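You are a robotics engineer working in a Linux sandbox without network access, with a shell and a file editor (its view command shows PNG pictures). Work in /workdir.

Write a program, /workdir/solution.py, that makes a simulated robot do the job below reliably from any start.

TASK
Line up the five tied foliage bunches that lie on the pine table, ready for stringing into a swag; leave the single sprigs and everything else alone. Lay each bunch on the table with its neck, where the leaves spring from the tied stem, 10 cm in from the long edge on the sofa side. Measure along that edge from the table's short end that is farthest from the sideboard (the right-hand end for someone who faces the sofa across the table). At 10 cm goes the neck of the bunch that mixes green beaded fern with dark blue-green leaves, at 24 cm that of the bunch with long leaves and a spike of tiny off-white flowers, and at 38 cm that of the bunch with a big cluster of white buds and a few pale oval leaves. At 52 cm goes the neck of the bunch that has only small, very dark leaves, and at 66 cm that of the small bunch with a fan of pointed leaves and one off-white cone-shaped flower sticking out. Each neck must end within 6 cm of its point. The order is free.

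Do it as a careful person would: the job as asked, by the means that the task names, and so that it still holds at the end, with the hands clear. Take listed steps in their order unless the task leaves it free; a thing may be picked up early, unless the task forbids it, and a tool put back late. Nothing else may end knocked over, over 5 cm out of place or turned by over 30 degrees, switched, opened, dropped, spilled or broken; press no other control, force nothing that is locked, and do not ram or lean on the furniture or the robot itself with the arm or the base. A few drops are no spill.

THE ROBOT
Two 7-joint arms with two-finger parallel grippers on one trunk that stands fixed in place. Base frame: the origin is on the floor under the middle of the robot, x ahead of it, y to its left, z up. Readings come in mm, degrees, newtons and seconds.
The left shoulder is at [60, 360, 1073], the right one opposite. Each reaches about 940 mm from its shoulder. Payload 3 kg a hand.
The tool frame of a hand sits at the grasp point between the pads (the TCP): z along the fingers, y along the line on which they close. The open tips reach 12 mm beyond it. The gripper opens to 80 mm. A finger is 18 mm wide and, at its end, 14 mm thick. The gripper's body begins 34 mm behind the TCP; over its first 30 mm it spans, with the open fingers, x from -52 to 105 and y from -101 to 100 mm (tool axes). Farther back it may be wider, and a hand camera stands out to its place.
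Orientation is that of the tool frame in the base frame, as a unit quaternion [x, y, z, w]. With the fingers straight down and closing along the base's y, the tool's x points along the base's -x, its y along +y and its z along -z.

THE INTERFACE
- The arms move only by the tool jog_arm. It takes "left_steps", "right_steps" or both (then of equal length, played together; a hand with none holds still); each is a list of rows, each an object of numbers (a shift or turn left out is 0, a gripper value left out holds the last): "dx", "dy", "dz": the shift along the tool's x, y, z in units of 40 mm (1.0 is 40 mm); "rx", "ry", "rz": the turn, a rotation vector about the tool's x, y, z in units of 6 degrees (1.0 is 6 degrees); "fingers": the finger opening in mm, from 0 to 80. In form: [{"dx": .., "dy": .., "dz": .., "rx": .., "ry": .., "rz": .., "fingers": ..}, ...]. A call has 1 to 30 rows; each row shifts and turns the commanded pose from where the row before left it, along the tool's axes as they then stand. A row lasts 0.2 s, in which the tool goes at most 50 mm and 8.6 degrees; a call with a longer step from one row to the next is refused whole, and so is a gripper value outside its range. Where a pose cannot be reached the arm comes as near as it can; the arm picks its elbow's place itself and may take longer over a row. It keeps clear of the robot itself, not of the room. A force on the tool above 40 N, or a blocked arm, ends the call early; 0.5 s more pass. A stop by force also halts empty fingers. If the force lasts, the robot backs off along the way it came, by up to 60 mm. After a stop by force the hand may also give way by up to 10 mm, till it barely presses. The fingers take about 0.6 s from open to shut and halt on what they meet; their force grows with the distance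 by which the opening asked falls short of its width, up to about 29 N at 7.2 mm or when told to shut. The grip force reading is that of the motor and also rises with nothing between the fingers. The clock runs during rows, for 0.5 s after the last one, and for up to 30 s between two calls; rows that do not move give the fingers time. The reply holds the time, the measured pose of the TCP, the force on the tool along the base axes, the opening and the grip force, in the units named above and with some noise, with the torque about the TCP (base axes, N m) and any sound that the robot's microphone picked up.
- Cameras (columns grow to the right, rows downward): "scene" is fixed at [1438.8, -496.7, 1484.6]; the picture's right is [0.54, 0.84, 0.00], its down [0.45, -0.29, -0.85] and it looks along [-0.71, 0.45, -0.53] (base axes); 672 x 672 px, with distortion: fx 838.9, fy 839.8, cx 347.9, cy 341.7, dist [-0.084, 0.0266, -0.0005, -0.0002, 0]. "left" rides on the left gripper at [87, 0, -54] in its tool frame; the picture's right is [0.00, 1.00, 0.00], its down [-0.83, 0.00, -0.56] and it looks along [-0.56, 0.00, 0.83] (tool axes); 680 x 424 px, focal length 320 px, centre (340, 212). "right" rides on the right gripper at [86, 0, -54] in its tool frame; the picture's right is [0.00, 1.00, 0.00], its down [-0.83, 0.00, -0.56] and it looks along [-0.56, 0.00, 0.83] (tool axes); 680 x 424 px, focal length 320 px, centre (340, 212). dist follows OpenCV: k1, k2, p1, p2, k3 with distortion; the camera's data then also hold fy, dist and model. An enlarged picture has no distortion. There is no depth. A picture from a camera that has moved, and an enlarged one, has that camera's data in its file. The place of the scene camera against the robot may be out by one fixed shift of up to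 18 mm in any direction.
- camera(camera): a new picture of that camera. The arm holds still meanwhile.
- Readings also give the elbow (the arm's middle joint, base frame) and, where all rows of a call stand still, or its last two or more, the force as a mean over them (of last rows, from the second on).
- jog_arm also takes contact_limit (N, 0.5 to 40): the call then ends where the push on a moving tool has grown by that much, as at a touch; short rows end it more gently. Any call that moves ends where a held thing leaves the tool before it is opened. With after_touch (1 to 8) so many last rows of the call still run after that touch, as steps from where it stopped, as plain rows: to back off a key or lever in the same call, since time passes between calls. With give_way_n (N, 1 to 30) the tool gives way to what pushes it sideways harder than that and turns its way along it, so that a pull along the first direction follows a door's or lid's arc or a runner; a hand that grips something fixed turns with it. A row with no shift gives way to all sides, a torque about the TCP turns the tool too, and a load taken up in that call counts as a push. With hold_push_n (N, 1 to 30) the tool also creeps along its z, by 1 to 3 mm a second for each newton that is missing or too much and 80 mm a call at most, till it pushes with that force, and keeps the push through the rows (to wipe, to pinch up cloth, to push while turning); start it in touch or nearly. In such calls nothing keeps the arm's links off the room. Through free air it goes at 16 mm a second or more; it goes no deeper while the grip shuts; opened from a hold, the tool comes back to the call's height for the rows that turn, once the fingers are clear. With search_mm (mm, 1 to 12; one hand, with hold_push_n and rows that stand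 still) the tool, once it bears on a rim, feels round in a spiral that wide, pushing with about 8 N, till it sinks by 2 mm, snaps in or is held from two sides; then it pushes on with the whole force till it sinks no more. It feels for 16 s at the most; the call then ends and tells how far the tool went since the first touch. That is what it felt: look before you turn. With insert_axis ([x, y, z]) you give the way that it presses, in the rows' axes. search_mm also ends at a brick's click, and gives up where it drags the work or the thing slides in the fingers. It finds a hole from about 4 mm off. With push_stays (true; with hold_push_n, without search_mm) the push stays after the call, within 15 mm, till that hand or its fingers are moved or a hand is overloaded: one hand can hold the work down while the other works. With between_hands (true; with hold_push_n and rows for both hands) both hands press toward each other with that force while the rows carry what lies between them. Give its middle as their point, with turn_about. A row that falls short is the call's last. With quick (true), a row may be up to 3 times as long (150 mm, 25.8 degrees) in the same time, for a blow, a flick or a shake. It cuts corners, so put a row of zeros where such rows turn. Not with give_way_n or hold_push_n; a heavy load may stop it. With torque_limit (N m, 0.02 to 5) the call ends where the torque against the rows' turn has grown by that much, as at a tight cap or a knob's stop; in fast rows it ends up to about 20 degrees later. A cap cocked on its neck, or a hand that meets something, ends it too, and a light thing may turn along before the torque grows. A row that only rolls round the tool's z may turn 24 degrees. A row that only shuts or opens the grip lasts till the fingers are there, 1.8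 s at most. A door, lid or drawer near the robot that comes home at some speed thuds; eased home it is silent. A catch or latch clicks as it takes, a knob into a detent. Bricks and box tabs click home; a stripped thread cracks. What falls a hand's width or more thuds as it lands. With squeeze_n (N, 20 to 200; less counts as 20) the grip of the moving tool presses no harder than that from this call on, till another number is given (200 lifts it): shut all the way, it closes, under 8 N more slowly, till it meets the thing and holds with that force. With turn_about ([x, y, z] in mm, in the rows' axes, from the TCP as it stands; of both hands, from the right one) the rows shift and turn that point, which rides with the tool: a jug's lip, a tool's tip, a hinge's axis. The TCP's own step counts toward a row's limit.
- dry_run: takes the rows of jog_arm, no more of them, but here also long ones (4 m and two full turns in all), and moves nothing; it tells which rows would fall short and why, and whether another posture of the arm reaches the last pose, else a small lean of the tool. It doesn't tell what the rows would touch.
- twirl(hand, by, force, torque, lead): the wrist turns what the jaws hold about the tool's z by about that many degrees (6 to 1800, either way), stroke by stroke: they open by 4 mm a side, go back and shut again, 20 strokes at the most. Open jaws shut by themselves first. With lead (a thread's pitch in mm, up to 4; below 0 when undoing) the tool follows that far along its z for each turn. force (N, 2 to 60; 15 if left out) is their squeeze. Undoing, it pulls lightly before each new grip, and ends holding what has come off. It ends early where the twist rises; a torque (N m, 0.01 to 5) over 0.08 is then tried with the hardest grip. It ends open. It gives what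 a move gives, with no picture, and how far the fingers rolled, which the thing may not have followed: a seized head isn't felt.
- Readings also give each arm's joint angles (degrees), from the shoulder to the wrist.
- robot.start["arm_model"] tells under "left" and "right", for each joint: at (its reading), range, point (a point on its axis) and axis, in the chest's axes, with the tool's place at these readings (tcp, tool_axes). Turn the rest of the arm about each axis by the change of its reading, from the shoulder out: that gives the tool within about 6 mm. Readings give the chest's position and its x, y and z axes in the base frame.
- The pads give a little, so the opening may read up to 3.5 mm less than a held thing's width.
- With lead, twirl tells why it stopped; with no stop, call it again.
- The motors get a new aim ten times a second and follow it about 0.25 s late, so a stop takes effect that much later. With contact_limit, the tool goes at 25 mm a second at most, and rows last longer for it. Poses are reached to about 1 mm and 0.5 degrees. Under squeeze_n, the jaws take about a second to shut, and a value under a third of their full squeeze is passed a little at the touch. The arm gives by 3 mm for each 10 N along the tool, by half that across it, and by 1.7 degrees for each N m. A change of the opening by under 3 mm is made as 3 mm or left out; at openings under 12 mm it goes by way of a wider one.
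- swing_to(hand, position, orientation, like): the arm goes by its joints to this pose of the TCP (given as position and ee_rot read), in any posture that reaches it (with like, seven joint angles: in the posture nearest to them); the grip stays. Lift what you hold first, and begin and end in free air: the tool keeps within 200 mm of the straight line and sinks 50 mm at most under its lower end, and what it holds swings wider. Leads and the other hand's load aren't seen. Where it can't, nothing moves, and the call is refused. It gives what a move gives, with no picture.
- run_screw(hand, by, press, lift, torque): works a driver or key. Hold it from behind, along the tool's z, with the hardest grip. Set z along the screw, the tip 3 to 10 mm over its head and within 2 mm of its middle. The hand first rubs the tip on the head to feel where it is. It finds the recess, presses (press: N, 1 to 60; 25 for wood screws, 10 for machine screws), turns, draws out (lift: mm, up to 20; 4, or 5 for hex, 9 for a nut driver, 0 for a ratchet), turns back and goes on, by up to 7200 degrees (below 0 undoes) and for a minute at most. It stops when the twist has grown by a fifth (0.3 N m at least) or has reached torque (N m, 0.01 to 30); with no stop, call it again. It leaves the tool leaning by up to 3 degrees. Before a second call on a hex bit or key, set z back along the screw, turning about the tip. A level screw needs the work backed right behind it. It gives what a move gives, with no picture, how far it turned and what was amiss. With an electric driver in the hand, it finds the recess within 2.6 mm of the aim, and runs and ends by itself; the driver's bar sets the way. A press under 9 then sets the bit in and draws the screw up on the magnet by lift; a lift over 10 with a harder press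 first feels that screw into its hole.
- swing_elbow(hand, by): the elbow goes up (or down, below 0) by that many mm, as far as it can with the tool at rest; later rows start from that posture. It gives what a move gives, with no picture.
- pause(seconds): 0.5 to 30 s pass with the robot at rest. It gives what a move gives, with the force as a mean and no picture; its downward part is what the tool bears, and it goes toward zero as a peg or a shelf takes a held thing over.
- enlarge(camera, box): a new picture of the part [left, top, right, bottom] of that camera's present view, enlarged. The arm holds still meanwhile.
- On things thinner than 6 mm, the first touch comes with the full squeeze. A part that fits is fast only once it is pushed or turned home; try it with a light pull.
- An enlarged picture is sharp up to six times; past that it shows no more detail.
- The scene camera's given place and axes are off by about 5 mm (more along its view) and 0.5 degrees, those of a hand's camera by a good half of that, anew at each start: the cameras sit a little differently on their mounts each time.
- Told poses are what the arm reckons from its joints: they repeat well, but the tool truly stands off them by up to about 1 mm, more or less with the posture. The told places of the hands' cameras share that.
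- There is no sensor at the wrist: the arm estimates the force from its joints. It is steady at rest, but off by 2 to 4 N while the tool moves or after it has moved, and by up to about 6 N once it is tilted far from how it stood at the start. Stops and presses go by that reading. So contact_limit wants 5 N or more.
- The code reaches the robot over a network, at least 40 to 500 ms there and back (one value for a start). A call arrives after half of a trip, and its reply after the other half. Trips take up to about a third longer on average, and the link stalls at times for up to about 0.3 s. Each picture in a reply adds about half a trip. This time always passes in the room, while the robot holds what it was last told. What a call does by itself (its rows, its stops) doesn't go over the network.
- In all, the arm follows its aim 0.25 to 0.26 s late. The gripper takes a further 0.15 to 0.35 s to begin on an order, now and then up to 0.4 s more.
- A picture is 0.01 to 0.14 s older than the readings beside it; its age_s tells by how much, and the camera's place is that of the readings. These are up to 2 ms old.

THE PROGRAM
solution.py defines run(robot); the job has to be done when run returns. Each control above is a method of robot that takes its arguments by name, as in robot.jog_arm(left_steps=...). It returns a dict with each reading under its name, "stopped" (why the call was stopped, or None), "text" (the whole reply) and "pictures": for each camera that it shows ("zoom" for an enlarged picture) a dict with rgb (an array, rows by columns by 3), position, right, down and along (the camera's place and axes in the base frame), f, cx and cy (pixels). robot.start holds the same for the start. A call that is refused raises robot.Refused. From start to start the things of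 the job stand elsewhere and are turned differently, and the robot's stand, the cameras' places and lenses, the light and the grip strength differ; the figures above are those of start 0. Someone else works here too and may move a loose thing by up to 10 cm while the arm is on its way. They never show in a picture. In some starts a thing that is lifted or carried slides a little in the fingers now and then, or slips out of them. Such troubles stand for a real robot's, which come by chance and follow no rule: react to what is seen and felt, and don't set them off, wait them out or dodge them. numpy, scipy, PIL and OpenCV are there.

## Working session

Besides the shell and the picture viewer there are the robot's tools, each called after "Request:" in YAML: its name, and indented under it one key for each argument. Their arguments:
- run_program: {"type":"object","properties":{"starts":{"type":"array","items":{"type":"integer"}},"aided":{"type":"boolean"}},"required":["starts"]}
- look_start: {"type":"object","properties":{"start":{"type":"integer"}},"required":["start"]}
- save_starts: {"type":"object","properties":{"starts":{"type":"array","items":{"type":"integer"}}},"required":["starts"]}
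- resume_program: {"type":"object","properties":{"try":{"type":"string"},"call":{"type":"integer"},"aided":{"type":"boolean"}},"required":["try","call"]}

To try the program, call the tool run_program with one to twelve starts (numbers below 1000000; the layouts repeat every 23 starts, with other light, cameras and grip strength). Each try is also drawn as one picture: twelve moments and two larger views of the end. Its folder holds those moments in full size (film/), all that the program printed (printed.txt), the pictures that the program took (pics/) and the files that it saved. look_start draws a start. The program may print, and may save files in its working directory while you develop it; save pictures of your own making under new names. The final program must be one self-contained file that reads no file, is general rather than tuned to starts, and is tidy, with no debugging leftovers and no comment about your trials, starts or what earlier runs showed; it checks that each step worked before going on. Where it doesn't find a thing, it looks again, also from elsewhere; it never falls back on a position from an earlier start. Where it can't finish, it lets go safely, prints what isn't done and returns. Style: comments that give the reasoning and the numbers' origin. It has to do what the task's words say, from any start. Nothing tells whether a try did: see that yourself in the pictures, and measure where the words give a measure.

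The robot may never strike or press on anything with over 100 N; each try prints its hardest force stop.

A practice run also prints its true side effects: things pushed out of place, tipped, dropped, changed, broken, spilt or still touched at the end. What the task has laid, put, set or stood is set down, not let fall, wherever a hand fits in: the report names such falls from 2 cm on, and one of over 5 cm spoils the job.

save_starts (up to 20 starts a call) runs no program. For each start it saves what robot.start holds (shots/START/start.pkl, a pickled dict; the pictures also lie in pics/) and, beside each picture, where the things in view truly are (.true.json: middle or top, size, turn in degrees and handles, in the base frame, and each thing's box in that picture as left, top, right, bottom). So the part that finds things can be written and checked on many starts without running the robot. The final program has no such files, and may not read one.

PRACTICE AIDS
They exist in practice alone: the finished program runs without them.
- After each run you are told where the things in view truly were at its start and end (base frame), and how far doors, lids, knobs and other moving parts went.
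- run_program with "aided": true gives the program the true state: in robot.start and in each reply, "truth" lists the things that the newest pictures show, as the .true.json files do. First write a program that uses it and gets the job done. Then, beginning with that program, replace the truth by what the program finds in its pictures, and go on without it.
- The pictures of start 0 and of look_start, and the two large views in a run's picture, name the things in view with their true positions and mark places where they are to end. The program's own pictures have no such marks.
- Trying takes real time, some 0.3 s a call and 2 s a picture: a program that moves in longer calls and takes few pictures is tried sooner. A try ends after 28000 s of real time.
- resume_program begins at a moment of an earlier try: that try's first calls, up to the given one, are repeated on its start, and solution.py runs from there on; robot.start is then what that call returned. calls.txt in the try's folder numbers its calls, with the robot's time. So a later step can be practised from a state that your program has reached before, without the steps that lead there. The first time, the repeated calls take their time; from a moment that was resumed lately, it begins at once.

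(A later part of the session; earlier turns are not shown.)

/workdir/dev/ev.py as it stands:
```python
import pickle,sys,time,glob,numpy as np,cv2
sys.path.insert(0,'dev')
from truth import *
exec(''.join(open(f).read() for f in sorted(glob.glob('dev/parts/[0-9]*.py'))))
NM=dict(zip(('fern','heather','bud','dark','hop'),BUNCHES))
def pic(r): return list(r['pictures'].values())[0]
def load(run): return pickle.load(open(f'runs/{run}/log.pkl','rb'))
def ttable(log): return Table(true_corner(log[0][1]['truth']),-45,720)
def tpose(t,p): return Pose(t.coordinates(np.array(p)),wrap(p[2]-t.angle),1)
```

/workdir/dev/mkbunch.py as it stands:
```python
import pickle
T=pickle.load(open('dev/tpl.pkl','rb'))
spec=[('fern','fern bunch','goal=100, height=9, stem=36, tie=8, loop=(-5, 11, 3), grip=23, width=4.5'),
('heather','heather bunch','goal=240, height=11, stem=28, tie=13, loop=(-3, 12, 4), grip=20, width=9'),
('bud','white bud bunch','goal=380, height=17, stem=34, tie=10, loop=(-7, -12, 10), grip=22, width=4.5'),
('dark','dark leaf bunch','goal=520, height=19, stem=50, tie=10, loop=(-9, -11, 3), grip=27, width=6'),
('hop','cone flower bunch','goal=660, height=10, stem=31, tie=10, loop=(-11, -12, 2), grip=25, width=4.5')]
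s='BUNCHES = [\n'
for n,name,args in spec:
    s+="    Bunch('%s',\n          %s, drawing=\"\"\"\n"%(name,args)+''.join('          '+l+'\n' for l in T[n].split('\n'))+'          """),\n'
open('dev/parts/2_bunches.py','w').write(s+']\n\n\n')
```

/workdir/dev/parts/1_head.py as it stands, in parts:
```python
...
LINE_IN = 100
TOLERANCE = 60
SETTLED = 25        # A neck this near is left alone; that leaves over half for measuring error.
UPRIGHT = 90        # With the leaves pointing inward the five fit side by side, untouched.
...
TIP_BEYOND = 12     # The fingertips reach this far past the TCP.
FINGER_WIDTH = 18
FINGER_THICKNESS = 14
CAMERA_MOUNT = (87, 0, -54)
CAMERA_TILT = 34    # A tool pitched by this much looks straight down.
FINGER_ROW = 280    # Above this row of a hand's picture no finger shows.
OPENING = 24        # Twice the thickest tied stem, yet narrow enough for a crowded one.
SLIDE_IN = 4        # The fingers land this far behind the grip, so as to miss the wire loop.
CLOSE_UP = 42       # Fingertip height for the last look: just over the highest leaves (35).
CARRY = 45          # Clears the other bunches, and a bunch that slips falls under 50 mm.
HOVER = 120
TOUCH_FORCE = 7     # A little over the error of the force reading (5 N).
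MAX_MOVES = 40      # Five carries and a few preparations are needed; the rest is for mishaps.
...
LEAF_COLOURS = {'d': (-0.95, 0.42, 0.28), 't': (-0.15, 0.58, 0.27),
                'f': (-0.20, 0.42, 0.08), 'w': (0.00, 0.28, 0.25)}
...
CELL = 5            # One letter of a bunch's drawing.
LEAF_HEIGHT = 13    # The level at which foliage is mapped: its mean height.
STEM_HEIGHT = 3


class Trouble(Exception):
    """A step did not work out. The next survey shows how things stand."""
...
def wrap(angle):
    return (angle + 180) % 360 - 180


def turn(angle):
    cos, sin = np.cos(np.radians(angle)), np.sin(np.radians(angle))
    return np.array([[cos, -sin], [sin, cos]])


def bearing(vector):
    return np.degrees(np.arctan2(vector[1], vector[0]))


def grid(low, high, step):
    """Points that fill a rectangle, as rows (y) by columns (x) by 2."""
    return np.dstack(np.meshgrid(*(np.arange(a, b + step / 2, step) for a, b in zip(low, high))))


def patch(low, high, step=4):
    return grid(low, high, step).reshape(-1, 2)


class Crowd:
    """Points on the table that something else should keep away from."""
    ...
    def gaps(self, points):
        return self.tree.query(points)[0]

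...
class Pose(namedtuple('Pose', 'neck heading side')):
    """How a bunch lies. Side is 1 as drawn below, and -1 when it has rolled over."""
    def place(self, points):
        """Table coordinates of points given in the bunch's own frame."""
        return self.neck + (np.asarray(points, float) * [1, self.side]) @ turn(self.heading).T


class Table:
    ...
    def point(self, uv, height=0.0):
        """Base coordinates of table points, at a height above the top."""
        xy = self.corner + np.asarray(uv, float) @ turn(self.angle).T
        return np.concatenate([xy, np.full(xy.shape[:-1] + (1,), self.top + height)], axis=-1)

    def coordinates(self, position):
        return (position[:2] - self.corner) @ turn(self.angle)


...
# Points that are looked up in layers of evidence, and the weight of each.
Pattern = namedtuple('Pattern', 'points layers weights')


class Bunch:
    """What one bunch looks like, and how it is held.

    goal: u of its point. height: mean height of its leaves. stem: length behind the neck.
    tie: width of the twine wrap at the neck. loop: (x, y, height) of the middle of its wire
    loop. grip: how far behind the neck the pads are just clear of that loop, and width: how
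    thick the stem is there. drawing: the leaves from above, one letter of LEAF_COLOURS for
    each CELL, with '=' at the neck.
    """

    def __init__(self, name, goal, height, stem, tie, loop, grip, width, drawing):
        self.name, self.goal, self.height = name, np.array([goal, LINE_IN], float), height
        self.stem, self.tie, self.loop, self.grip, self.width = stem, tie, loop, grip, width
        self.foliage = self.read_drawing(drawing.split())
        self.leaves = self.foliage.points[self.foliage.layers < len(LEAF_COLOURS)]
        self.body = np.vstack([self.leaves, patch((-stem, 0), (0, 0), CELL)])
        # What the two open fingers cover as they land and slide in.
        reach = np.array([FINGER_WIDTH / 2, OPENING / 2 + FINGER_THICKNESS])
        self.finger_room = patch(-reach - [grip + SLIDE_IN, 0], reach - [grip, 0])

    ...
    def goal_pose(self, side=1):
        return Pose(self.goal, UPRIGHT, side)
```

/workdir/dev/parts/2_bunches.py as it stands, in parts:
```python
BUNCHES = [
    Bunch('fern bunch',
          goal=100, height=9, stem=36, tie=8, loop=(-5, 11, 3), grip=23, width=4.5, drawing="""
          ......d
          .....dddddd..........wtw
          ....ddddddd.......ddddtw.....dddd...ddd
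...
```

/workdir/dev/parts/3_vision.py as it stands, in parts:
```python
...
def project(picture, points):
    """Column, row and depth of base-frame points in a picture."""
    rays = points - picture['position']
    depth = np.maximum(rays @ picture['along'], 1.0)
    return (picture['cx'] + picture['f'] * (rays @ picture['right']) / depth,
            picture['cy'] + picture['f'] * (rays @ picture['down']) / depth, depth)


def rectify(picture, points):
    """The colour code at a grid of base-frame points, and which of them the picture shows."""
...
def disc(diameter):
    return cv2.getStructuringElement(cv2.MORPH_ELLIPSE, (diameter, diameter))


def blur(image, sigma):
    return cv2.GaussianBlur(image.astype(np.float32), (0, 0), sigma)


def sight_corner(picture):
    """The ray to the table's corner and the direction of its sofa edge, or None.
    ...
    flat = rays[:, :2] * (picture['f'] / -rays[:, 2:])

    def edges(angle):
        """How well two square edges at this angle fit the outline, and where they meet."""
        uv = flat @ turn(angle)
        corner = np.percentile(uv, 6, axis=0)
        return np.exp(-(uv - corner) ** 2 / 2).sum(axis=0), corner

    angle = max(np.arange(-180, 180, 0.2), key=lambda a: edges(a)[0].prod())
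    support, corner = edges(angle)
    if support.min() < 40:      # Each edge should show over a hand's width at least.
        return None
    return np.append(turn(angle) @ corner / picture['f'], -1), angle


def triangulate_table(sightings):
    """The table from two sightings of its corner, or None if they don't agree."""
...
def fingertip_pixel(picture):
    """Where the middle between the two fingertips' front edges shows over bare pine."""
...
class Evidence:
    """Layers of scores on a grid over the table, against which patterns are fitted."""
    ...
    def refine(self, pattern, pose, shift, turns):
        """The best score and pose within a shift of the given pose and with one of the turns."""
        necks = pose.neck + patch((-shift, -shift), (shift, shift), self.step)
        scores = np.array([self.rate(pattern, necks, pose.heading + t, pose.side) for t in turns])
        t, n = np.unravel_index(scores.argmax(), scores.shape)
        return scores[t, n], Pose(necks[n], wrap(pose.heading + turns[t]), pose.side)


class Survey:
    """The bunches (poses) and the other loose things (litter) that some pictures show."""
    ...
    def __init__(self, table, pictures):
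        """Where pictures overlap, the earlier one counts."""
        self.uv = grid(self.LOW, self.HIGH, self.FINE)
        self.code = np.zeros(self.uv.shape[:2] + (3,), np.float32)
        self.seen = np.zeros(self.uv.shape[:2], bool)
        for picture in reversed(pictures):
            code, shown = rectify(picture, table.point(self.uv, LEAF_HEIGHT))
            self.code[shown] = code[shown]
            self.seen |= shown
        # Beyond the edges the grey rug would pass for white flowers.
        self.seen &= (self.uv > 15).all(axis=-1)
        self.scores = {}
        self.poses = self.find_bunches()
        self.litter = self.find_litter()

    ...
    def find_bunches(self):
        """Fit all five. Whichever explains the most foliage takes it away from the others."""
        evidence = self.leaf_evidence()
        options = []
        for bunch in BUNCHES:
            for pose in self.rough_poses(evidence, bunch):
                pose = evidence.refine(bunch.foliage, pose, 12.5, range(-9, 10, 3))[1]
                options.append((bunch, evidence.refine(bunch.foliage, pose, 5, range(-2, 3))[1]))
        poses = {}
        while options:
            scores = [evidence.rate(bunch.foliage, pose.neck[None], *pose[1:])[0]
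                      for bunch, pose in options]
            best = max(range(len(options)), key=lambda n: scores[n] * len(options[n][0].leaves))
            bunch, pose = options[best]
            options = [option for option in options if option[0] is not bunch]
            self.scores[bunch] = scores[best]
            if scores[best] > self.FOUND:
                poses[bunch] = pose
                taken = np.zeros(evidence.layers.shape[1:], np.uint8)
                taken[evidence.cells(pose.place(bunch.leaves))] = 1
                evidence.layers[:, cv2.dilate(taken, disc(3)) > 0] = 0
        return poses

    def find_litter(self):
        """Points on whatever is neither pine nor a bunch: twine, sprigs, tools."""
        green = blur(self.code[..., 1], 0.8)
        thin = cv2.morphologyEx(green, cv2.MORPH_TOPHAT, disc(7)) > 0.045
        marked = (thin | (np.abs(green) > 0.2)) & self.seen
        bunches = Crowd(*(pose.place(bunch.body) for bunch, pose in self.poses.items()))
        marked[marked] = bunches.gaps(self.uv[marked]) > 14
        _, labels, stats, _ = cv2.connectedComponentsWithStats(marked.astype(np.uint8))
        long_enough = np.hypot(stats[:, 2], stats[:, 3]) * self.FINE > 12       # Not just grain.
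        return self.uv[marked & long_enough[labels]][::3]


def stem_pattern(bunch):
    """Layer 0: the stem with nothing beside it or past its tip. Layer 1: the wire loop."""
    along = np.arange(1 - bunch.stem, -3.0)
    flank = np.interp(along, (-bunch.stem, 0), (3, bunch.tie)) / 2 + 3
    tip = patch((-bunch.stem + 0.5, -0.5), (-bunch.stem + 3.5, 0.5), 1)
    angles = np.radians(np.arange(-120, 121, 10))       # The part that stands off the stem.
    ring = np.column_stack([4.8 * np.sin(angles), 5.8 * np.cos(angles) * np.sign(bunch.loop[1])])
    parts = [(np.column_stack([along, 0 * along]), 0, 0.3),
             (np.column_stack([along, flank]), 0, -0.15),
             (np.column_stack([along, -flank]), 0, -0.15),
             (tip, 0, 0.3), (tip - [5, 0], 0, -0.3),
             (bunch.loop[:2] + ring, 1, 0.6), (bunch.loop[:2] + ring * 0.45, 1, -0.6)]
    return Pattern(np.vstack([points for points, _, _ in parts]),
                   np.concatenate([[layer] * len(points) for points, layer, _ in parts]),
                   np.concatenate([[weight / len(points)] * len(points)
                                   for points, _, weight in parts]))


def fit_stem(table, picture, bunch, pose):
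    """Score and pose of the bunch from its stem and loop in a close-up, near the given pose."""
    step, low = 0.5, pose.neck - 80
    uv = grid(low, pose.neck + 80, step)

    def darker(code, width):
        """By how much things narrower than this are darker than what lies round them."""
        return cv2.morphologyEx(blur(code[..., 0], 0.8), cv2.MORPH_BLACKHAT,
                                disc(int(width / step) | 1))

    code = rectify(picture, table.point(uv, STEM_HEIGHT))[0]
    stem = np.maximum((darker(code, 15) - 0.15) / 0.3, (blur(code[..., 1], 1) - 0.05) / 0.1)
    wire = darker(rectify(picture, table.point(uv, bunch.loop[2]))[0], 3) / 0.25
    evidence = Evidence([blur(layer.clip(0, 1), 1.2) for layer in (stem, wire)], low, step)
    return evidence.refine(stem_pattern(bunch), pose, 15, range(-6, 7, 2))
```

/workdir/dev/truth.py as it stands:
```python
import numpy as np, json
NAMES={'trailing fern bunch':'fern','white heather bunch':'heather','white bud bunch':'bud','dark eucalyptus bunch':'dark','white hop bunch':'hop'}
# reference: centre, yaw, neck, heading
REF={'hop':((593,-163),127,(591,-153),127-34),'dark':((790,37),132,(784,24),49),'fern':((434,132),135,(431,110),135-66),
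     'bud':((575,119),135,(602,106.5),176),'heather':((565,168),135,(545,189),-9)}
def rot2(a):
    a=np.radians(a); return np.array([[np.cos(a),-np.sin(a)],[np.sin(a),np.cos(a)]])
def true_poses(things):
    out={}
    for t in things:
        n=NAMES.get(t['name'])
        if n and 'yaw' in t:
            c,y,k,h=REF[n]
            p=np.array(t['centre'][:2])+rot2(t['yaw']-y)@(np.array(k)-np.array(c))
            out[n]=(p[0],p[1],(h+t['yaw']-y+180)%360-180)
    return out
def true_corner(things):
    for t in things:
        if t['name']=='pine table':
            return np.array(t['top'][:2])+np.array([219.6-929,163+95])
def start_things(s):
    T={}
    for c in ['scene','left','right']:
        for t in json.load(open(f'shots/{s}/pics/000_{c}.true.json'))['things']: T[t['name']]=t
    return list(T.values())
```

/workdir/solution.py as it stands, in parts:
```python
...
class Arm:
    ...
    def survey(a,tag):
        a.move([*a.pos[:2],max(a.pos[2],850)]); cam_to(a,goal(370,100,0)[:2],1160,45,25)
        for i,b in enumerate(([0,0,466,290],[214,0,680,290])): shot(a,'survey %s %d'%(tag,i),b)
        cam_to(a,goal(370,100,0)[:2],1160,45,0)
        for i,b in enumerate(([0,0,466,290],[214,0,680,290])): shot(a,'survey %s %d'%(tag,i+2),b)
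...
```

View /workdir/dev/a.png

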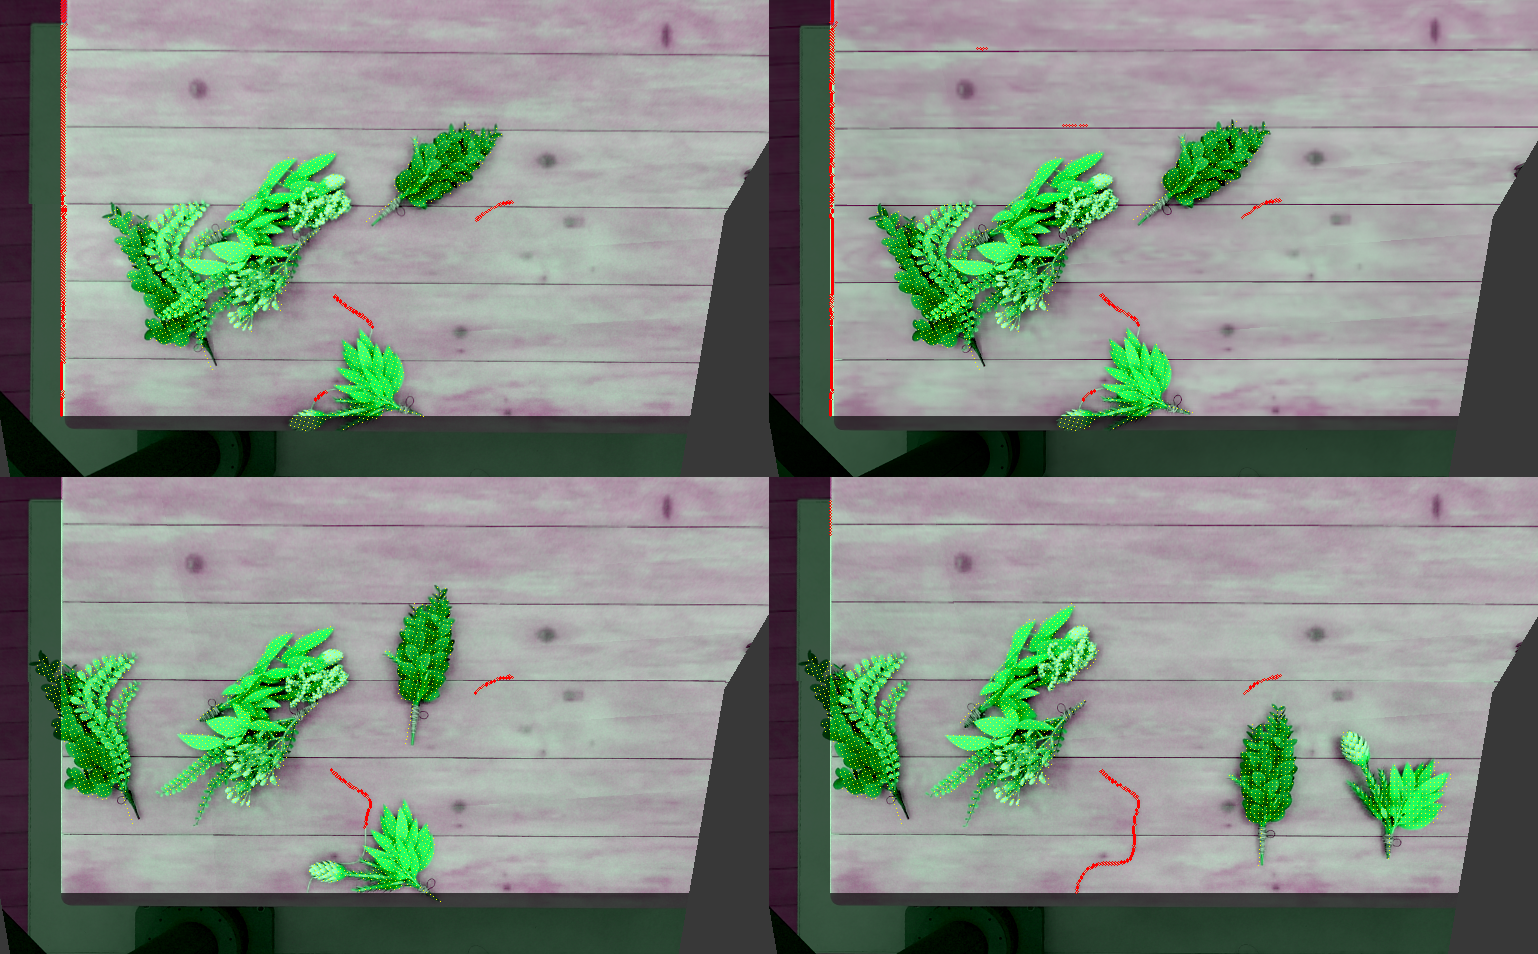

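```bash
cd /workdir && python3 - <<'E'
s=open('dev/parts/3_vision.py').read()
s=s.replace("""        green = blur(self.code[..., 1], 0.8)
        thin = cv2.morphologyEx(green, cv2.MORPH_TOPHAT, disc(7)) > 0.045
        marked = (thin | (np.abs(green) > 0.2)) & self.seen
""","""        bright, green = blur(self.code[..., 0], 0.8), blur(self.code[..., 1], 0.8)
        # Twine is a thin line, less red than pine and, unlike a joint, no darker.
        twine = ((cv2.morphologyEx(green, cv2.MORPH_TOPHAT, disc(7)) > 0.045)
                 & (bright > blur(bright, 3) - 0.02))
        marked = (twine | (np.abs(green) > 0.2)) & self.seen & (self.uv > 30).all(axis=-1)
""")
s=s.replace("""        corner = np.percentile(uv, 6, axis=0)
        return np.exp(-(uv - corner) ** 2 / 2).sum(axis=0), corner
""","""        on_edge = np.exp(-(uv - np.percentile(uv, 6, axis=0)) ** 2 / 4) + 1e-9
        return on_edge.sum(axis=0), np.average(uv, axis=0, weights=on_edge)
""").replace("np.arange(-180, 180, 0.2)","np.arange(-180, 180, 0.1)").replace("15, range(-6, 7, 2))","20, range(-6, 7, 2))")
open('dev/parts/3_vision.py','w').write(s)
E
cat > dev/t3.py <<'E'
exec(open('dev/ev.py').read())
for s in (17,9,14,6):
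    log=load(f'011_start{s}'); D=dict(log); t=ttable(log); S=[]
    for k in ('table 0','table 1'):
        p=pic(D[k]); r=sight_corner(p); S.append((p['position'],*r))
    q=triangulate_table(S); print(s,(q.corner-t.corner).round(1),round(q.angle,2),round(q.top,1),[((e+r*(e[2]-720))[:2]-t.corner).round(1) for e,r,_ in S])
rng=np.random.default_rng(0)
def calib(r):
    h=list(r['pictures'])[0]; p=pic(r); px=fingertip_pixel(p)
    if px is None: return h,None
    tip=np.array(r[h+'_position'])+Rotation.from_quat(r[h+'_ee_rot']).apply([9,0,12]); c,w,d=project(p,tip)
    return h,(np.array([c,w])-px)*d/p['f']
res={}
for run in ('012_start17','012_start14','011_start9','011_start6','011_start17','011_start14'):
    log=load(run); t=ttable(log); C={}
    for x,r in log:
        if x.split(' ')[0] in('fingers','pre','post'):
            h,c=calib(r)
            if c is not None: C.setdefault(h,[]).append(c)
    print(run,{h:(np.median(v,0).round(1),len(v),np.ptp(v,axis=0).round(1)) for h,v in C.items()})
    for x,r in log:
        if x.split(' ')[0] not in('pre','post'): continue
        n=x.split()[1]; h=list(r['pictures'])[0]; T=true_poses(r['truth'])
        if h not in C or n not in T: continue
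        c=np.median(C[h],0); p=dict(pic(r)); p['position']=p['position']+c[0]*p['right']+c[1]*p['down']
        q=tpose(t,T[n]); g=Pose(q.neck+rng.uniform(-8,8,2),q.heading+rng.uniform(-2,2),1)
        sc,f=fit_stem(t,p,NM[n],g); e=(f.neck-q.neck)@turn(q.heading)
        far=fit_stem(t,p,NM[n],Pose(q.place([-25,50]),q.heading,1))[0]
        res.setdefault(n,[]).append('%s%s %.2f/%.2f(%.1f %.1f %d)'%(x[1],'F' if x.endswith('180') else '',sc,far,*e,wrap(f.heading-q.heading)))
for n,v in res.items(): print(n,' '.join(v))
E
python3 dev/t3.py
```

```text
17 [ 2.7 -6.4] -44.9 717.8 [array([ 3.6, -6.4]), array([ 4.1, -7. ])]
9 [  2.7 -11.7] -44.95 717.1 [array([  3.7, -11.9]), array([  4.7, -12.3])]
14 [-4.9 -8.2] -45.4 711.4 [array([-0.7, -7.7]), array([ 1.3, -9.8])]
6 [-3.2 -7.7] -45.15 706.5 [array([ 2., -8.]), array([  5.5, -11. ])]Traceback (most recent call last):
  File "/workdir/dev/t3.py", line 18, in <module>
    h,c=calib(r)
        ~~~~~^^^
  File "/workdir/dev/t3.py", line 11, in calib
    tip=np.array(r[h+'_position'])+Rotation.from_quat(r[h+'_ee_rot']).apply([9,0,12]); c,w,d=project(p,tip)
                 ~^^^^^^^^^^^^^^^
KeyError: 'left_position'
```

```bash
cd /workdir && python3 - <<'E'
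s=open('dev/t3.py').read()
s=s.replace("""    tip=np.array(r[h+'_position'])+Rotation.from_quat(r[h+'_ee_rot']).apply([9,0,12]); c,w,d=project(p,tip)""","""    r=log[0][1]; p=r['pictures'][h]; tip=np.array(r[h+'_position'])+Rotation.from_quat(r[h+'_ee_rot']).apply([9,0,12]); c,w,d=project(p,tip)""")
s=s.replace("for s in (17,9,14,6):","for s in ():")
open('dev/t3.py','w').write(s)
E
python3 dev/t3.py; python3 -c "
import pickle
l=pickle.load(open('/workdir/runs/012_start17/log.pkl','rb')); print(l[3][1].keys(), l[3][1]['text'][:300])
print({tuple(pickle.load(open('/workdir/shots/%d/start.pkl'%s,'rb'))['chest position']) for s in range(23)})"
```

```text
012_start17 {'left': (array([ 0.6, -3.6]), 1, array([0., 0.])), 'right': (array([-0.7, -2.8]), 1, array([0., 0.]))}
012_start14 {'left': (array([ 1.8, -1.4]), 2, array([0.2, 0.3])), 'right': (array([-0.3, -1.6]), 3, array([4.5, 2.1]))}
011_start9 {'right': (array([-1.4, -3.6]), 1, array([0., 0.]))}
011_start6 {'right': (array([-1.3, -0.1]), 3, array([0.1, 0.3])), 'left': (array([-5.2,  2. ]), 1, array([0., 0.]))}
011_start17 {'right': (array([-0.7, -3.4]), 3, array([0.1, 0.8]))}
011_start14 {'right': (array([-0.4, -1.9]), 2, array([0.1, 0.3])), 'left': (array([-2.7,  1.3]), 1, array([0., 0.]))}
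hop r 0.81/0.21(-3.7 0.7 -1) o 0.91/0.03(-4.0 0.8 0) r 0.92/0.34(-3.8 2.3 0) o 0.92/0.19(-4.6 1.0 0) r 0.88/0.30(-3.2 2.1 0) o 0.91/0.18(-2.7 0.8 -1) r 0.87/0.11(-2.2 3.0 -2) o 0.81/0.20(-3.9 4.2 3) r 0.81/0.20(-4.7 1.4 0) o 0.94/0.19(-4.0 0.7 0) r 0.92/0.40(-4.2 2.8 2) o 0.96/0.19(-4.6 1.5 0)
dark r 0.84/0.17(-5.2 -0.9 4) o 0.91/0.20(-4.9 -0.7 4) rF 0.85/0.22(1.3 -2.0 3) oF 0.69/0.17(1.2 -0.7 5) r 0.79/0.18(-5.5 -0.9 3) o 0.83/0.22(-5.4 -0.9 3) rF 0.69/0.23(-0.8 -0.1 4) oF 0.62/0.19(-1.0 -0.7 4) rF 0.88/0.15(1.8 -0.9 3) oF 0.74/0.21(2.1 -1.5 2) rF 0.83/0.23(2.3 -1.9 3) oF 0.67/0.22(1.0 -1.4 4)
bud r 0.76/0.08(-1.2 -2.4 -5) o 0.51/0.34(-4.8 -1.6 -3) r 0.66/0.08(-3.1 0.4 -4) o 0.47/0.36(-2.1 3.4 6) r 0.56/0.07(-0.5 -1.3 -2) o 0.38/0.35(-22.3 3.0 7) r 0.50/0.09(-1.7 0.1 -1) o 0.33/0.20(-21.2 -6.4 1) r 0.74/0.09(-1.2 -2.1 -4) o 0.36/0.34(-14.7 1.1 2) r 0.57/0.08(-2.3 -0.6 -1) o 0.31/0.34(-12.4 -12.5 4)
fern r 0.99/0.23(-5.9 -0.7 2) o 0.94/0.20(-5.2 -1.2 2) r 0.94/0.11(-6.8 -1.1 1) o 0.94/0.22(-6.4 -1.6 0) r 0.98/0.09(2.0 -6.8 1) o 0.90/0.09(0.1 -4.0 4) r 0.95/0.10(-2.6 -4.8 2) o 0.96/0.20(-1.6 -5.9 1)
heather r 0.41/0.44(1.5 1.5 -4) o 0.45/0.20(0.5 -4.7 -5) r 0.43/0.43(-0.4 -4.6 -6) o 0.46/0.32(2.8 -11.0 -5) r 0.43/0.41(4.0 -18.0 0) o 0.44/0.23(7.7 15.5 -4) r 0.50/0.22(-0.3 -4.9 4) o 0.24/0.20(13.9 -9.4 -5)
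dict_keys(['stopped', 'text', '1.46 times; it has an f, cx and cy of its own', 'truth', 'pictures']) 1.46 times; it has an f, cx and cy of its own
{(-0.1, -0.0, 1073.0), (-0.0, 0.1, 1073.0), (-0.0, -0.1, 1072.9), (-0.1, 0.1, 1073.1), (0.2, -0.2, 1073.1), (-0.1, -0.1, 1072.9), (-0.1, 0.1, 1073.0), (-0.1, 0.2, 1073.1), (-0.0, -0.0, 1072.9), (-0.1, -0.2, 1073.0), (0.0, 0.2, 1073.0), (-0.0, -0.1, 1073.0), (0.2, 0.1, 1072.8), (0.2, 0.0, 1072.9), (-0.0, -0.1, 1073.2), (-0.2, -0.0, 1073.1), (0.0, -0.0, 1073.0), (-0.1, 0.1, 1072.9), (0.0, -0.0, 1073.2)}
```

```bash
cd /workdir && cat > dev/t4.py <<'E'
exec(open('dev/ev.py').read())
rows=[]
for run,tag in (('012_start17','pre heather 0'),('012_start14','pre heather 0'),('012_start17','post heather 0'),('012_start17','pre bud 0'),('012_start17','post bud 0'),('012_start14','post bud 0')):
    log=load(run); t=ttable(log); r=dict(log)[tag]; n=tag.split()[1]; q=tpose(t,true_poses(r['truth'])[n])
    uv=q.place(grid((-55,-30),(25,30),.5)); code=rectify(pic(r),t.point(uv,3))[0]
    darker=lambda w:cv2.morphologyEx(blur(code[...,0],.8),cv2.MORPH_BLACKHAT,disc(int(w/.5)|1))
    tex=np.sqrt(blur((blur(code[...,0],.7)-blur(code[...,0],2.5))**2,2))
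    L=[(code[...,0]+1.3)/1.8,(darker(15)-.15)/.3,(blur(code[...,1],1)-.02)/.1,darker(3)/.25,tex/.15]
    rows.append(np.vstack([(x.clip(0,1)*255).astype(np.uint8)[::-1] for x in L]))
cv2.imwrite('dev/a.png',cv2.resize(np.hstack(rows),None,fx=1.4,fy=1.4))
E
python3 dev/t4.py
```

```text
(no output)
```

View /workdir/dev/a.png

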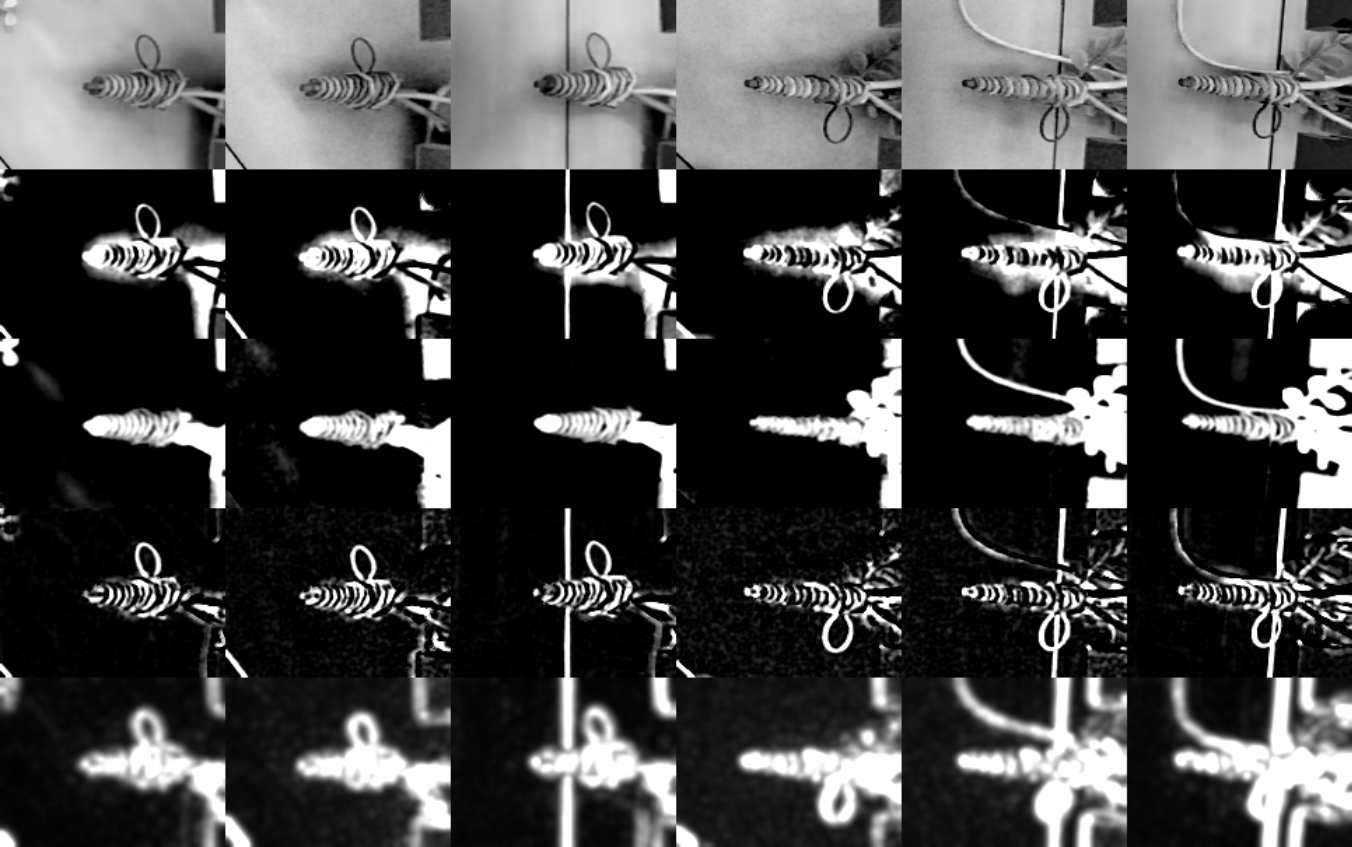

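```bash
cd /workdir && cat > dev/t5.py <<'E'
exec(open('dev/ev.py').read())
# measure stem tip and loop in the true frame, from calibrated close-ups
def calib(r,log):
    h=list(r['pictures'])[0]; px=fingertip_pixel(pic(r))
    if px is None: return h,None
    r=log[0][1]; p=r['pictures'][h]; tip=np.array(r[h+'_position'])+Rotation.from_quat(r[h+'_ee_rot']).apply([7.5,0,10]); c,w,d=project(p,tip)
    return h,(np.array([c,w])-px)*d/p['f']
res={}
for run in ('012_start17','012_start14','011_start6','011_start17','011_start14'):
    log=load(run); t=ttable(log); C={}
    for x,r in log:
        if x.split(' ')[0] in(('fingers',) if run<'012' and 0 or run[:3]=='012' else('pre','post')):
            h,c=calib(r,log)
            if c is not None and (h=='right' or x[0]=='f'): C.setdefault(h,[]).append(c)
    print(run,{h:np.median(v,0).round(1) for h,v in C.items()})
    for x,r in log:
        if x.split(' ')[0] not in('pre','post','top'): continue
        n=x.split()[1]; h='right' if x[0]=='t' and n in('hop','dark') else 'left' if x[0]=='t' else list(r['pictures'])[0]; T=true_poses(r['truth'])
        if h not in C or n not in T or (run[:3]=='011' and n in('bud','heather')) or x[0]=='t': continue
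        c=np.median(C[h],0); p=dict(pic(r)); p['position']=p['position']+c[0]*p['right']+c[1]*p['down']
        q=tpose(t,T[n]); b=NM[n]; G=grid((-65,-25),(20,25),.5); code=rectify(p,t.point(q.place(G),3))[0]
        g=blur(code[...,1],1); m=(g-np.median(g)>.06).astype(np.uint8); m[:,122:]=0; m=cv2.morphologyEx(m,cv2.MORPH_OPEN,disc(3)); _,lab=cv2.connectedComponents(m)
        k=np.bincount(lab[40:60,85:110].ravel())[1:].argmax()+1; P=G[lab==k]; tip=P[P[:,0]<P[:,0].min()+3].mean(0)-[1.5,0]; mid=P[np.abs(P[:,0]+8)<2]
        wire=blur((cv2.morphologyEx(blur(code[...,0],.8),cv2.MORPH_BLACKHAT,disc(7))/.25).clip(0,1),1.2); ev=Evidence([wire],(-65,-25),.5); best=[]
        for rx in (3.5,4,4.5,5,5.5):
            a=np.radians(np.arange(-120,121,10)); ring=np.column_stack([rx*np.sin(a),5.8*np.cos(a)*np.sign(b.loop[1])])
            pat=Pattern(np.vstack([ring,ring*.45]),np.zeros(50,int),np.repeat([1/25,-1/25],25)); s,f=ev.refine(pat,Pose(np.array(b.loop[:2],float),0,1),9,[0]); best.append((s,rx,*f.neck))
        res.setdefault(n,[]).append('%s tip(%.1f %.1f) mid %.1f w%.0f loop %.2f r%.1f (%.1f %.1f)'%('F' if x.endswith('180') else '-',*tip,mid[:,1].mean(),np.ptp(mid[:,1]),*max(best)))
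for n,v in res.items(): print(n); print('\n'.join(v))
E
python3 dev/t5.py
```

```text
012_start17 {'left': array([ 0.6, -1. ]), 'right': array([-0.7, -0.1])}
012_start14 {'left': array([1.8, 1.3]), 'right': array([-0.4,  1.1])}
011_start6 {'right': array([-1.3,  2.5])}
011_start17 {'right': array([-0.7, -0.8])}
011_start14 {'right': array([-0.4,  0.8])}
hop
- tip(-33.8 4.0) mid 1.2 w5 loop 0.80 r4.5 (-12.5 -11.0)
- tip(-32.0 1.5) mid 0.7 w8 loop 0.80 r5.0 (-12.0 -11.0)
- tip(-30.6 2.2) mid 2.2 w4 loop 0.80 r4.5 (-12.0 -10.0)
- tip(-31.9 1.1) mid 0.1 w8 loop 0.83 r4.5 (-13.0 -11.5)
- tip(-28.7 3.5) mid 3.5 w3 loop 0.83 r4.5 (-11.0 -8.5)
- tip(-30.0 2.6) mid 2.1 w8 loop 0.77 r4.0 (-11.5 -8.5)
- tip(-33.1 2.7) mid 1.0 w4 loop 0.77 r4.5 (-13.0 -11.0)
- tip(-31.6 0.9) mid -0.2 w8 loop 0.78 r5.0 (-12.5 -11.5)
- tip(-31.1 2.2) mid 1.9 w4 loop 0.80 r4.5 (-12.0 -10.0)
- tip(-32.0 1.6) mid 1.2 w8 loop 0.81 r5.0 (-13.0 -10.5)
dark
- tip(-51.6 -4.0) mid -1.5 w10 loop 0.74 r5.0 (-10.0 -13.0)
- tip(-51.1 -3.7) mid -0.5 w8 loop 0.79 r5.0 (-10.0 -12.5)
F tip(-51.5 -5.3) mid -3.0 w9 loop 0.71 r4.5 (-10.0 -14.0)
F tip(-51.6 -4.8) mid -2.2 w10 loop 0.76 r3.5 (-9.5 -13.5)
F tip(-51.6 -4.0) mid -1.0 w8 loop 0.72 r4.5 (-12.0 -12.0)
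F tip(-51.6 -4.5) mid -1.4 w8 loop 0.74 r4.0 (-12.0 -12.5)
F tip(-51.5 -3.9) mid -1.5 w10 loop 0.71 r5.0 (-9.5 -12.5)
F tip(-51.4 -4.2) mid -1.9 w10 loop 0.62 r3.5 (-10.5 -13.0)
F tip(-50.5 -4.9) mid -2.6 w9 loop 0.70 r4.5 (-9.0 -13.5)
F tip(-51.5 -4.9) mid -2.4 w9 loop 0.49 r4.5 (-10.5 -13.5)
bud
- tip(-29.5 -0.5) mid -2.0 w8 loop 0.74 r4.5 (2.0 -15.5)
- tip(-32.4 -0.1) mid -2.4 w10 loop 0.48 r4.5 (-1.0 -15.0)
- tip(-30.5 1.6) mid -0.1 w9 loop 0.76 r4.5 (0.0 -12.5)
- tip(-36.3 20.1) mid -0.9 w12 loop 0.76 r3.5 (-4.5 -14.0)
fern
- tip(-37.5 -1.7) mid -1.0 w8 loop 0.69 r5.0 (-8.0 10.5)
- tip(-36.6 -2.2) mid -1.4 w6 loop 0.66 r5.0 (-7.5 10.0)
- tip(-37.2 -1.4) mid -1.2 w6 loop 0.70 r4.5 (-8.0 10.0)
- tip(-37.5 -1.6) mid -1.3 w6 loop 0.70 r5.0 (-8.0 9.5)
heather
- tip(-26.5 -0.4) mid -1.2 w11 loop 0.56 r3.5 (-4.0 12.0)
- tip(-26.9 0.5) mid -0.6 w11 loop 0.57 r3.5 (-4.0 12.5)
- tip(-27.0 0.4) mid -0.1 w12 loop 0.61 r3.5 (-4.5 12.5)
- tip(-23.5 1.4) mid 2.8 w10 loop 0.41 r3.5 (-8.5 5.5)
```

```bash
cd /workdir && python3 - <<'E'
s=open('dev/parts/1_head.py').read()
s=s.replace("STEM_HEIGHT = 3\n","")
s=s.replace('''Pattern = namedtuple('Pattern', 'points layers weights')
''','''Pattern = namedtuple('Pattern', 'points layers weights')
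# A tied stem: its length behind the neck, its width at the neck, the height of its axis.
Stem = namedtuple('Stem', 'length width height')
# The wire loop on a stem: the place of its middle, and its radius along the stem.
Loop = namedtuple('Loop', 'x y height radius')
''')
a=s.index("    goal: u of its point."); b=s.index("        self.foliage =")
s=s[:a]+'''    All is measured on pictures of the bunch from above. goal: u of its point. height: how high
    its leaves stand on average. grip: how far behind the neck the pads are just clear of the
    wire loop, which would spoil the hold. pinch: how thick the stem is there. drawing: the
    leaves, one letter of LEAF_COLOURS for each CELL, with '=' at the neck.
    """

    def __init__(self, name, goal, height, grip, pinch, stem, loop, drawing):
        self.name, self.goal, self.height = name, np.array([goal, LINE_IN], float), height
        self.grip, self.pinch, self.stem, self.loop = grip, pinch, stem, loop
'''+s[b:]
s=s.replace("patch((-stem, 0), (0, 0), CELL)","patch((-stem.length, 0), (0, 0), CELL)")
s=s.replace("CAMERA_MOUNT =","FINGERTIP_EDGE = (7.5, 0, 10)   # Where the rounded tips end as the hand's camera sees them.\nCAMERA_MOUNT =")
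open('dev/parts/1_head.py','w').write(s)
s=open('dev/parts/3_vision.py').read()
s=s[:s.index("def stem_pattern")]+'''def stem_pattern(bunch):
    """Layer 0: the stem with nothing beside it or past its tip. Layer 1: the wire loop."""
    stem, loop = bunch.stem, bunch.loop
    along = np.arange(1 - stem.length, -3.0)
    flank = np.interp(along, (-stem.length, 0), (stem.width / 2, stem.width)) / 2 + 2
    tip = patch((0.5 - stem.length, -0.5), (3.5 - stem.length, 0.5), 1)
    angles = np.radians(np.arange(-120, 121, 10))       # The part that stands off the stem.
    ring = np.column_stack([loop.radius * np.sin(angles), np.copysign(6, loop.y) * np.cos(angles)])
    parts = [(np.column_stack([along, 0 * along]), 0, 0.4),
             (np.column_stack([along, flank]), 0, -0.2),
             (np.column_stack([along, -flank]), 0, -0.2),
             (tip, 0, 0.3), (tip - [4.5, 0], 0, -0.3),
             (loop[:2] + ring, 1, 0.4), (loop[:2] + 0.4 * ring, 1, -0.4)]
    return Pattern(np.vstack([points for points, _, _ in parts]),
                   np.concatenate([[layer] * len(points) for points, layer, _ in parts]),
                   np.concatenate([[weight / len(points)] * len(points)
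                                   for points, _, weight in parts]))


def fit_stem(table, picture, bunch, pose):
    """Score (about 1 at best) and pose of a bunch from its stem and loop in a close-up."""
    step, low = 0.5, pose.neck - 85
    uv = grid(low, pose.neck + 85, step)
    # Even the twine wrap is greener than pine, by about 0.12; a shadow is not.
    green = blur(rectify(picture, table.point(uv, bunch.stem.height))[0][..., 1], 1)
    stem = (cv2.morphologyEx(green, cv2.MORPH_TOPHAT, disc(51)) - 0.045) / 0.07
    bright = blur(rectify(picture, table.point(uv, bunch.loop.height))[0][..., 0], 0.8)
    wire = cv2.morphologyEx(bright, cv2.MORPH_BLACKHAT, disc(7)) / 0.25
    evidence = Evidence([blur(stem.clip(0, 1), 1.2), blur(wire.clip(0, 1), 1.5)], low, step)
    # The survey is good to about 10 mm and 5 degrees, but may mistake the side of a slim bunch.
    return max((evidence.refine(stem_pattern(bunch), pose._replace(side=side), 20, range(-9, 10, 3))
                for side in (1, -1)), key=lambda fit: fit[0])


'''
s=s.replace("""            best = max(range(len(options)), key=lambda n: scores[n] * len(options[n][0].leaves))
""","""            # A bunch seldom rolls over, so that reading has to be clearly the better one.
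            best = np.argmax([score * len(bunch.leaves) * (1 if pose.side > 0 else 0.9)
                              for score, (bunch, pose) in zip(scores, options)])
""")
open('dev/parts/3_vision.py','w').write(s)
s=open('dev/mkbunch.py').read()
a=s.index("spec=");b=s.index("s='BUNCHES")
s=s[:a]+'''spec=[('fern',"'fern bunch', goal=100, height=9, grip=23, pinch=4.5",'stem=Stem(37, 7, 3), loop=Loop(-7.5, 11, 3, 5)'),
('heather',"'flower spike bunch', goal=240, height=11, grip=20, pinch=9",'stem=Stem(28, 13, 5), loop=Loop(-4.5, 12.5, 4, 3.5)'),
('bud',"'white bud bunch', goal=380, height=17, grip=22, pinch=4.5",'stem=Stem(33.5, 10, 6), loop=Loop(-6, -12.5, 10, 4.5)'),
('dark',"'dark leaf bunch', goal=520, height=19, grip=27, pinch=6",'stem=Stem(51.5, 10, 3), loop=Loop(-10, -11.5, 3, 4.5)'),
('hop',"'cone flower bunch', goal=660, height=10, grip=26, pinch=4.5",'stem=Stem(31.5, 10, 3), loop=Loop(-12, -11.5, 3, 4.5)')]
'''+s[b:].replace("Bunch('%s',","Bunch(%s,")
open('dev/mkbunch.py','w').write(s)
s=open('dev/t3.py').read().replace("apply([9,0,12])","apply(FINGERTIP_EDGE)").replace("or n not in T:","or n not in T or (run[:3]=='011' and n in('bud','heather','fern') and x[1]=='o'):").replace("    print(run,{h","    0 and print(run,{h")
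open('dev/t3.py','w').write(s)
E
python3 dev/mkbunch.py; python3 dev/t3.py
cat > dev/parts/4_arm.py <<'E'
# ---------------------------------------------------------------- moving

def tool_rotation(yaw, pitch):
    """Fingers down, the camera looking toward yaw, and the hand leaning that way by pitch."""
    return Rotation.from_euler('ZY', [yaw, 180 + pitch], degrees=True)


def tip_drop(pitch):
    """How far the lowest edge of a fingertip lies under the TCP."""
    return turn(pitch)[:, 0] @ [TIP_BEYOND, FINGER_WIDTH / 2]


class Arm:
    # From the arm model: the wrist lies 207 mm behind the TCP and 88 mm off the tool's axis, and
    # a straight arm spans 718 mm to it. The last joint turns about 155 degrees either way from
    # its middle. Strain starts at the first figure of a pair and is 1 at the second.
    WRIST_BACK, WRIST_OFF = 207, 88
    STRETCH = (660, 705)
    TWIST = (100, 145)

    def __init__(self, robot, side):
        self.robot, self.side, self.sign = robot, side, 1 if side == 'left' else -1
        self.shoulder = np.array([60, 360 * self.sign, 1073])
        self.camera_shift = None        # Along the picture's right and down, once measured.
        self.yaw = 0.0                  # Counted on past 180, as the wrist winds up.
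        self.note(robot.start)

    def note(self, reply):
        self.position = np.array(reply[self.side + '_position'], float)
        self.rotation = Rotation.from_quat(reply[self.side + '_ee_rot'])
        axes = self.rotation.as_matrix()
        self.yaw += wrap(bearing(axes[:2, 1]) - 90 - self.yaw)
        self.pitch = np.degrees(np.arctan2(axes[2, 0], -axes[2, 2]))
        self.opening = reply[self.side + '_grip_width']
        self.stopped = reply['stopped']

    def easy_yaw(self, position):
        """The yaw at which the last joint is in the middle of its range."""
        return bearing(position - self.shoulder) - 45 * self.sign

    def wound(self, position, yaw):
        """The turn of that yaw which lies within the last joint's range."""
        return self.easy_yaw(position) + wrap(yaw - self.easy_yaw(position))

    def strain(self, position, yaw, pitch):
        """0 for an easy pose, 1 at the limit of what the arm surely reaches, more beyond."""
        lean = turn(pitch)[:, 0]
        back = np.append(lean[1] * turn(yaw)[:, 0], lean[0])
        span = self.shoulder - position - self.WRIST_BACK * back
        along = span @ back
        stretch = np.hypot(np.linalg.norm(span - along * back) - self.WRIST_OFF, along)
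        twist = abs(wrap(yaw - self.easy_yaw(position)))
        return max(0, *((value - easy) / (limit - easy) for value, (easy, limit)
                        in ((stretch, self.STRETCH), (twist, self.TWIST))))

    def glide(self, position, yaw, pitch, step, fingers=None, **options):
        """Go straight from the measured pose, by step mm and 7 degrees a row at most."""
        way = position - self.position
        count = int(np.ceil(max(1, np.linalg.norm(way) / step,
                                np.hypot(yaw - self.yaw, pitch - self.pitch) / 7)))
        rows, before = [], self.rotation
        for angles in np.linspace((self.yaw, self.pitch), (yaw, pitch), count + 1)[1:]:
            after = tool_rotation(*angles)
            values = [*before.inv().apply(way / count) / 40,
                      *(before.inv() * after).as_rotvec(degrees=True) / 6]
            rows.append(dict(zip(('dx', 'dy', 'dz', 'rx', 'ry', 'rz'), map(float, values))))
            before = after
        if fingers is not None:
            rows[0]['fingers'] = fingers
        for first in range(0, count, 30):
            self.note(self.robot.jog_arm(**{self.side + '_steps': rows[first:first + 30]},
                                         **options))
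            if self.stopped:
                break

    def move(self, position, yaw=None, pitch=None, fingers=None, step=45):
        """A move that is meant to meet nothing."""
        yaw, pitch = self.yaw if yaw is None else yaw, self.pitch if pitch is None else pitch
        for _ in range(2):      # The arm may lag at the end of a long, fast move.
            self.glide(position, yaw, pitch, step, fingers)
            if self.stopped:
                raise Trouble(self.stopped)
            if np.linalg.norm(position - self.position) < 3 and abs(yaw - self.yaw) < 3:
                return
        raise Trouble(f'the {self.side} arm fell short of its aim')

    def feel(self, position, step=2.5, force=TOUCH_FORCE):
        """A slow move that ends where it meets something. Tells whether it did."""
        self.glide(position, self.yaw, self.pitch, step, contact_limit=force)
        return bool(self.stopped)

    def set_fingers(self, opening):
        self.note(self.robot.jog_arm(**{self.side + '_steps': [{'fingers': float(opening)}]}))

    def look(self, box=None):
        """A picture, or an enlarged part of one, with the camera's place corrected."""
        if box is None:
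            picture = dict(self.robot.camera(camera=self.side)['pictures'][self.side])
        else:
            picture = dict(self.robot.enlarge(camera=self.side, box=box)['pictures']['zoom'])
        if self.camera_shift is not None:
            axes = np.array([picture['right'], picture['down']])
            picture['position'] = picture['position'] + self.camera_shift @ axes
        return picture

    def aim_camera(self, position, yaw, pitch):
        """Bring the camera to a place, or as near to it as the arm reaches with ease."""
        position = position - tool_rotation(yaw, pitch).apply(CAMERA_MOUNT)
        inward = np.append(turn(bearing(self.shoulder - position))[:, 0], 0)
        places = [position + back * inward for back in range(0, 300, 20)]
        position = min(places, key=lambda place: max(0.8, self.strain(place, yaw, pitch)))
        self.move(position, self.wound(position, yaw), pitch, fingers=80)

    def park(self):
        """Wait high up at the robot's side, out of the other arm's way and view."""
        position = np.array([380, 560 * self.sign, 1050])
        if np.linalg.norm(position - self.position) > 20:
            self.move(position, 0, 0)


E
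cat > dev/parts/5_plan.py <<'E'
# ---------------------------------------------------------------- choosing a move

# A way to hold a stem: the fingers close across it, with the camera behind the stem (flip 0) or
# over the leaves (flip 180). A lean gains reach; past 12 degrees the hand's body meets leaves.
Hold = namedtuple('Hold', 'arm flip pitch')
Carry = namedtuple('Carry', 'bunch hold target')
Sweep = namedtuple('Sweep', 'bunch hold start end')
Drag = namedtuple('Drag', 'bunch hold start end')


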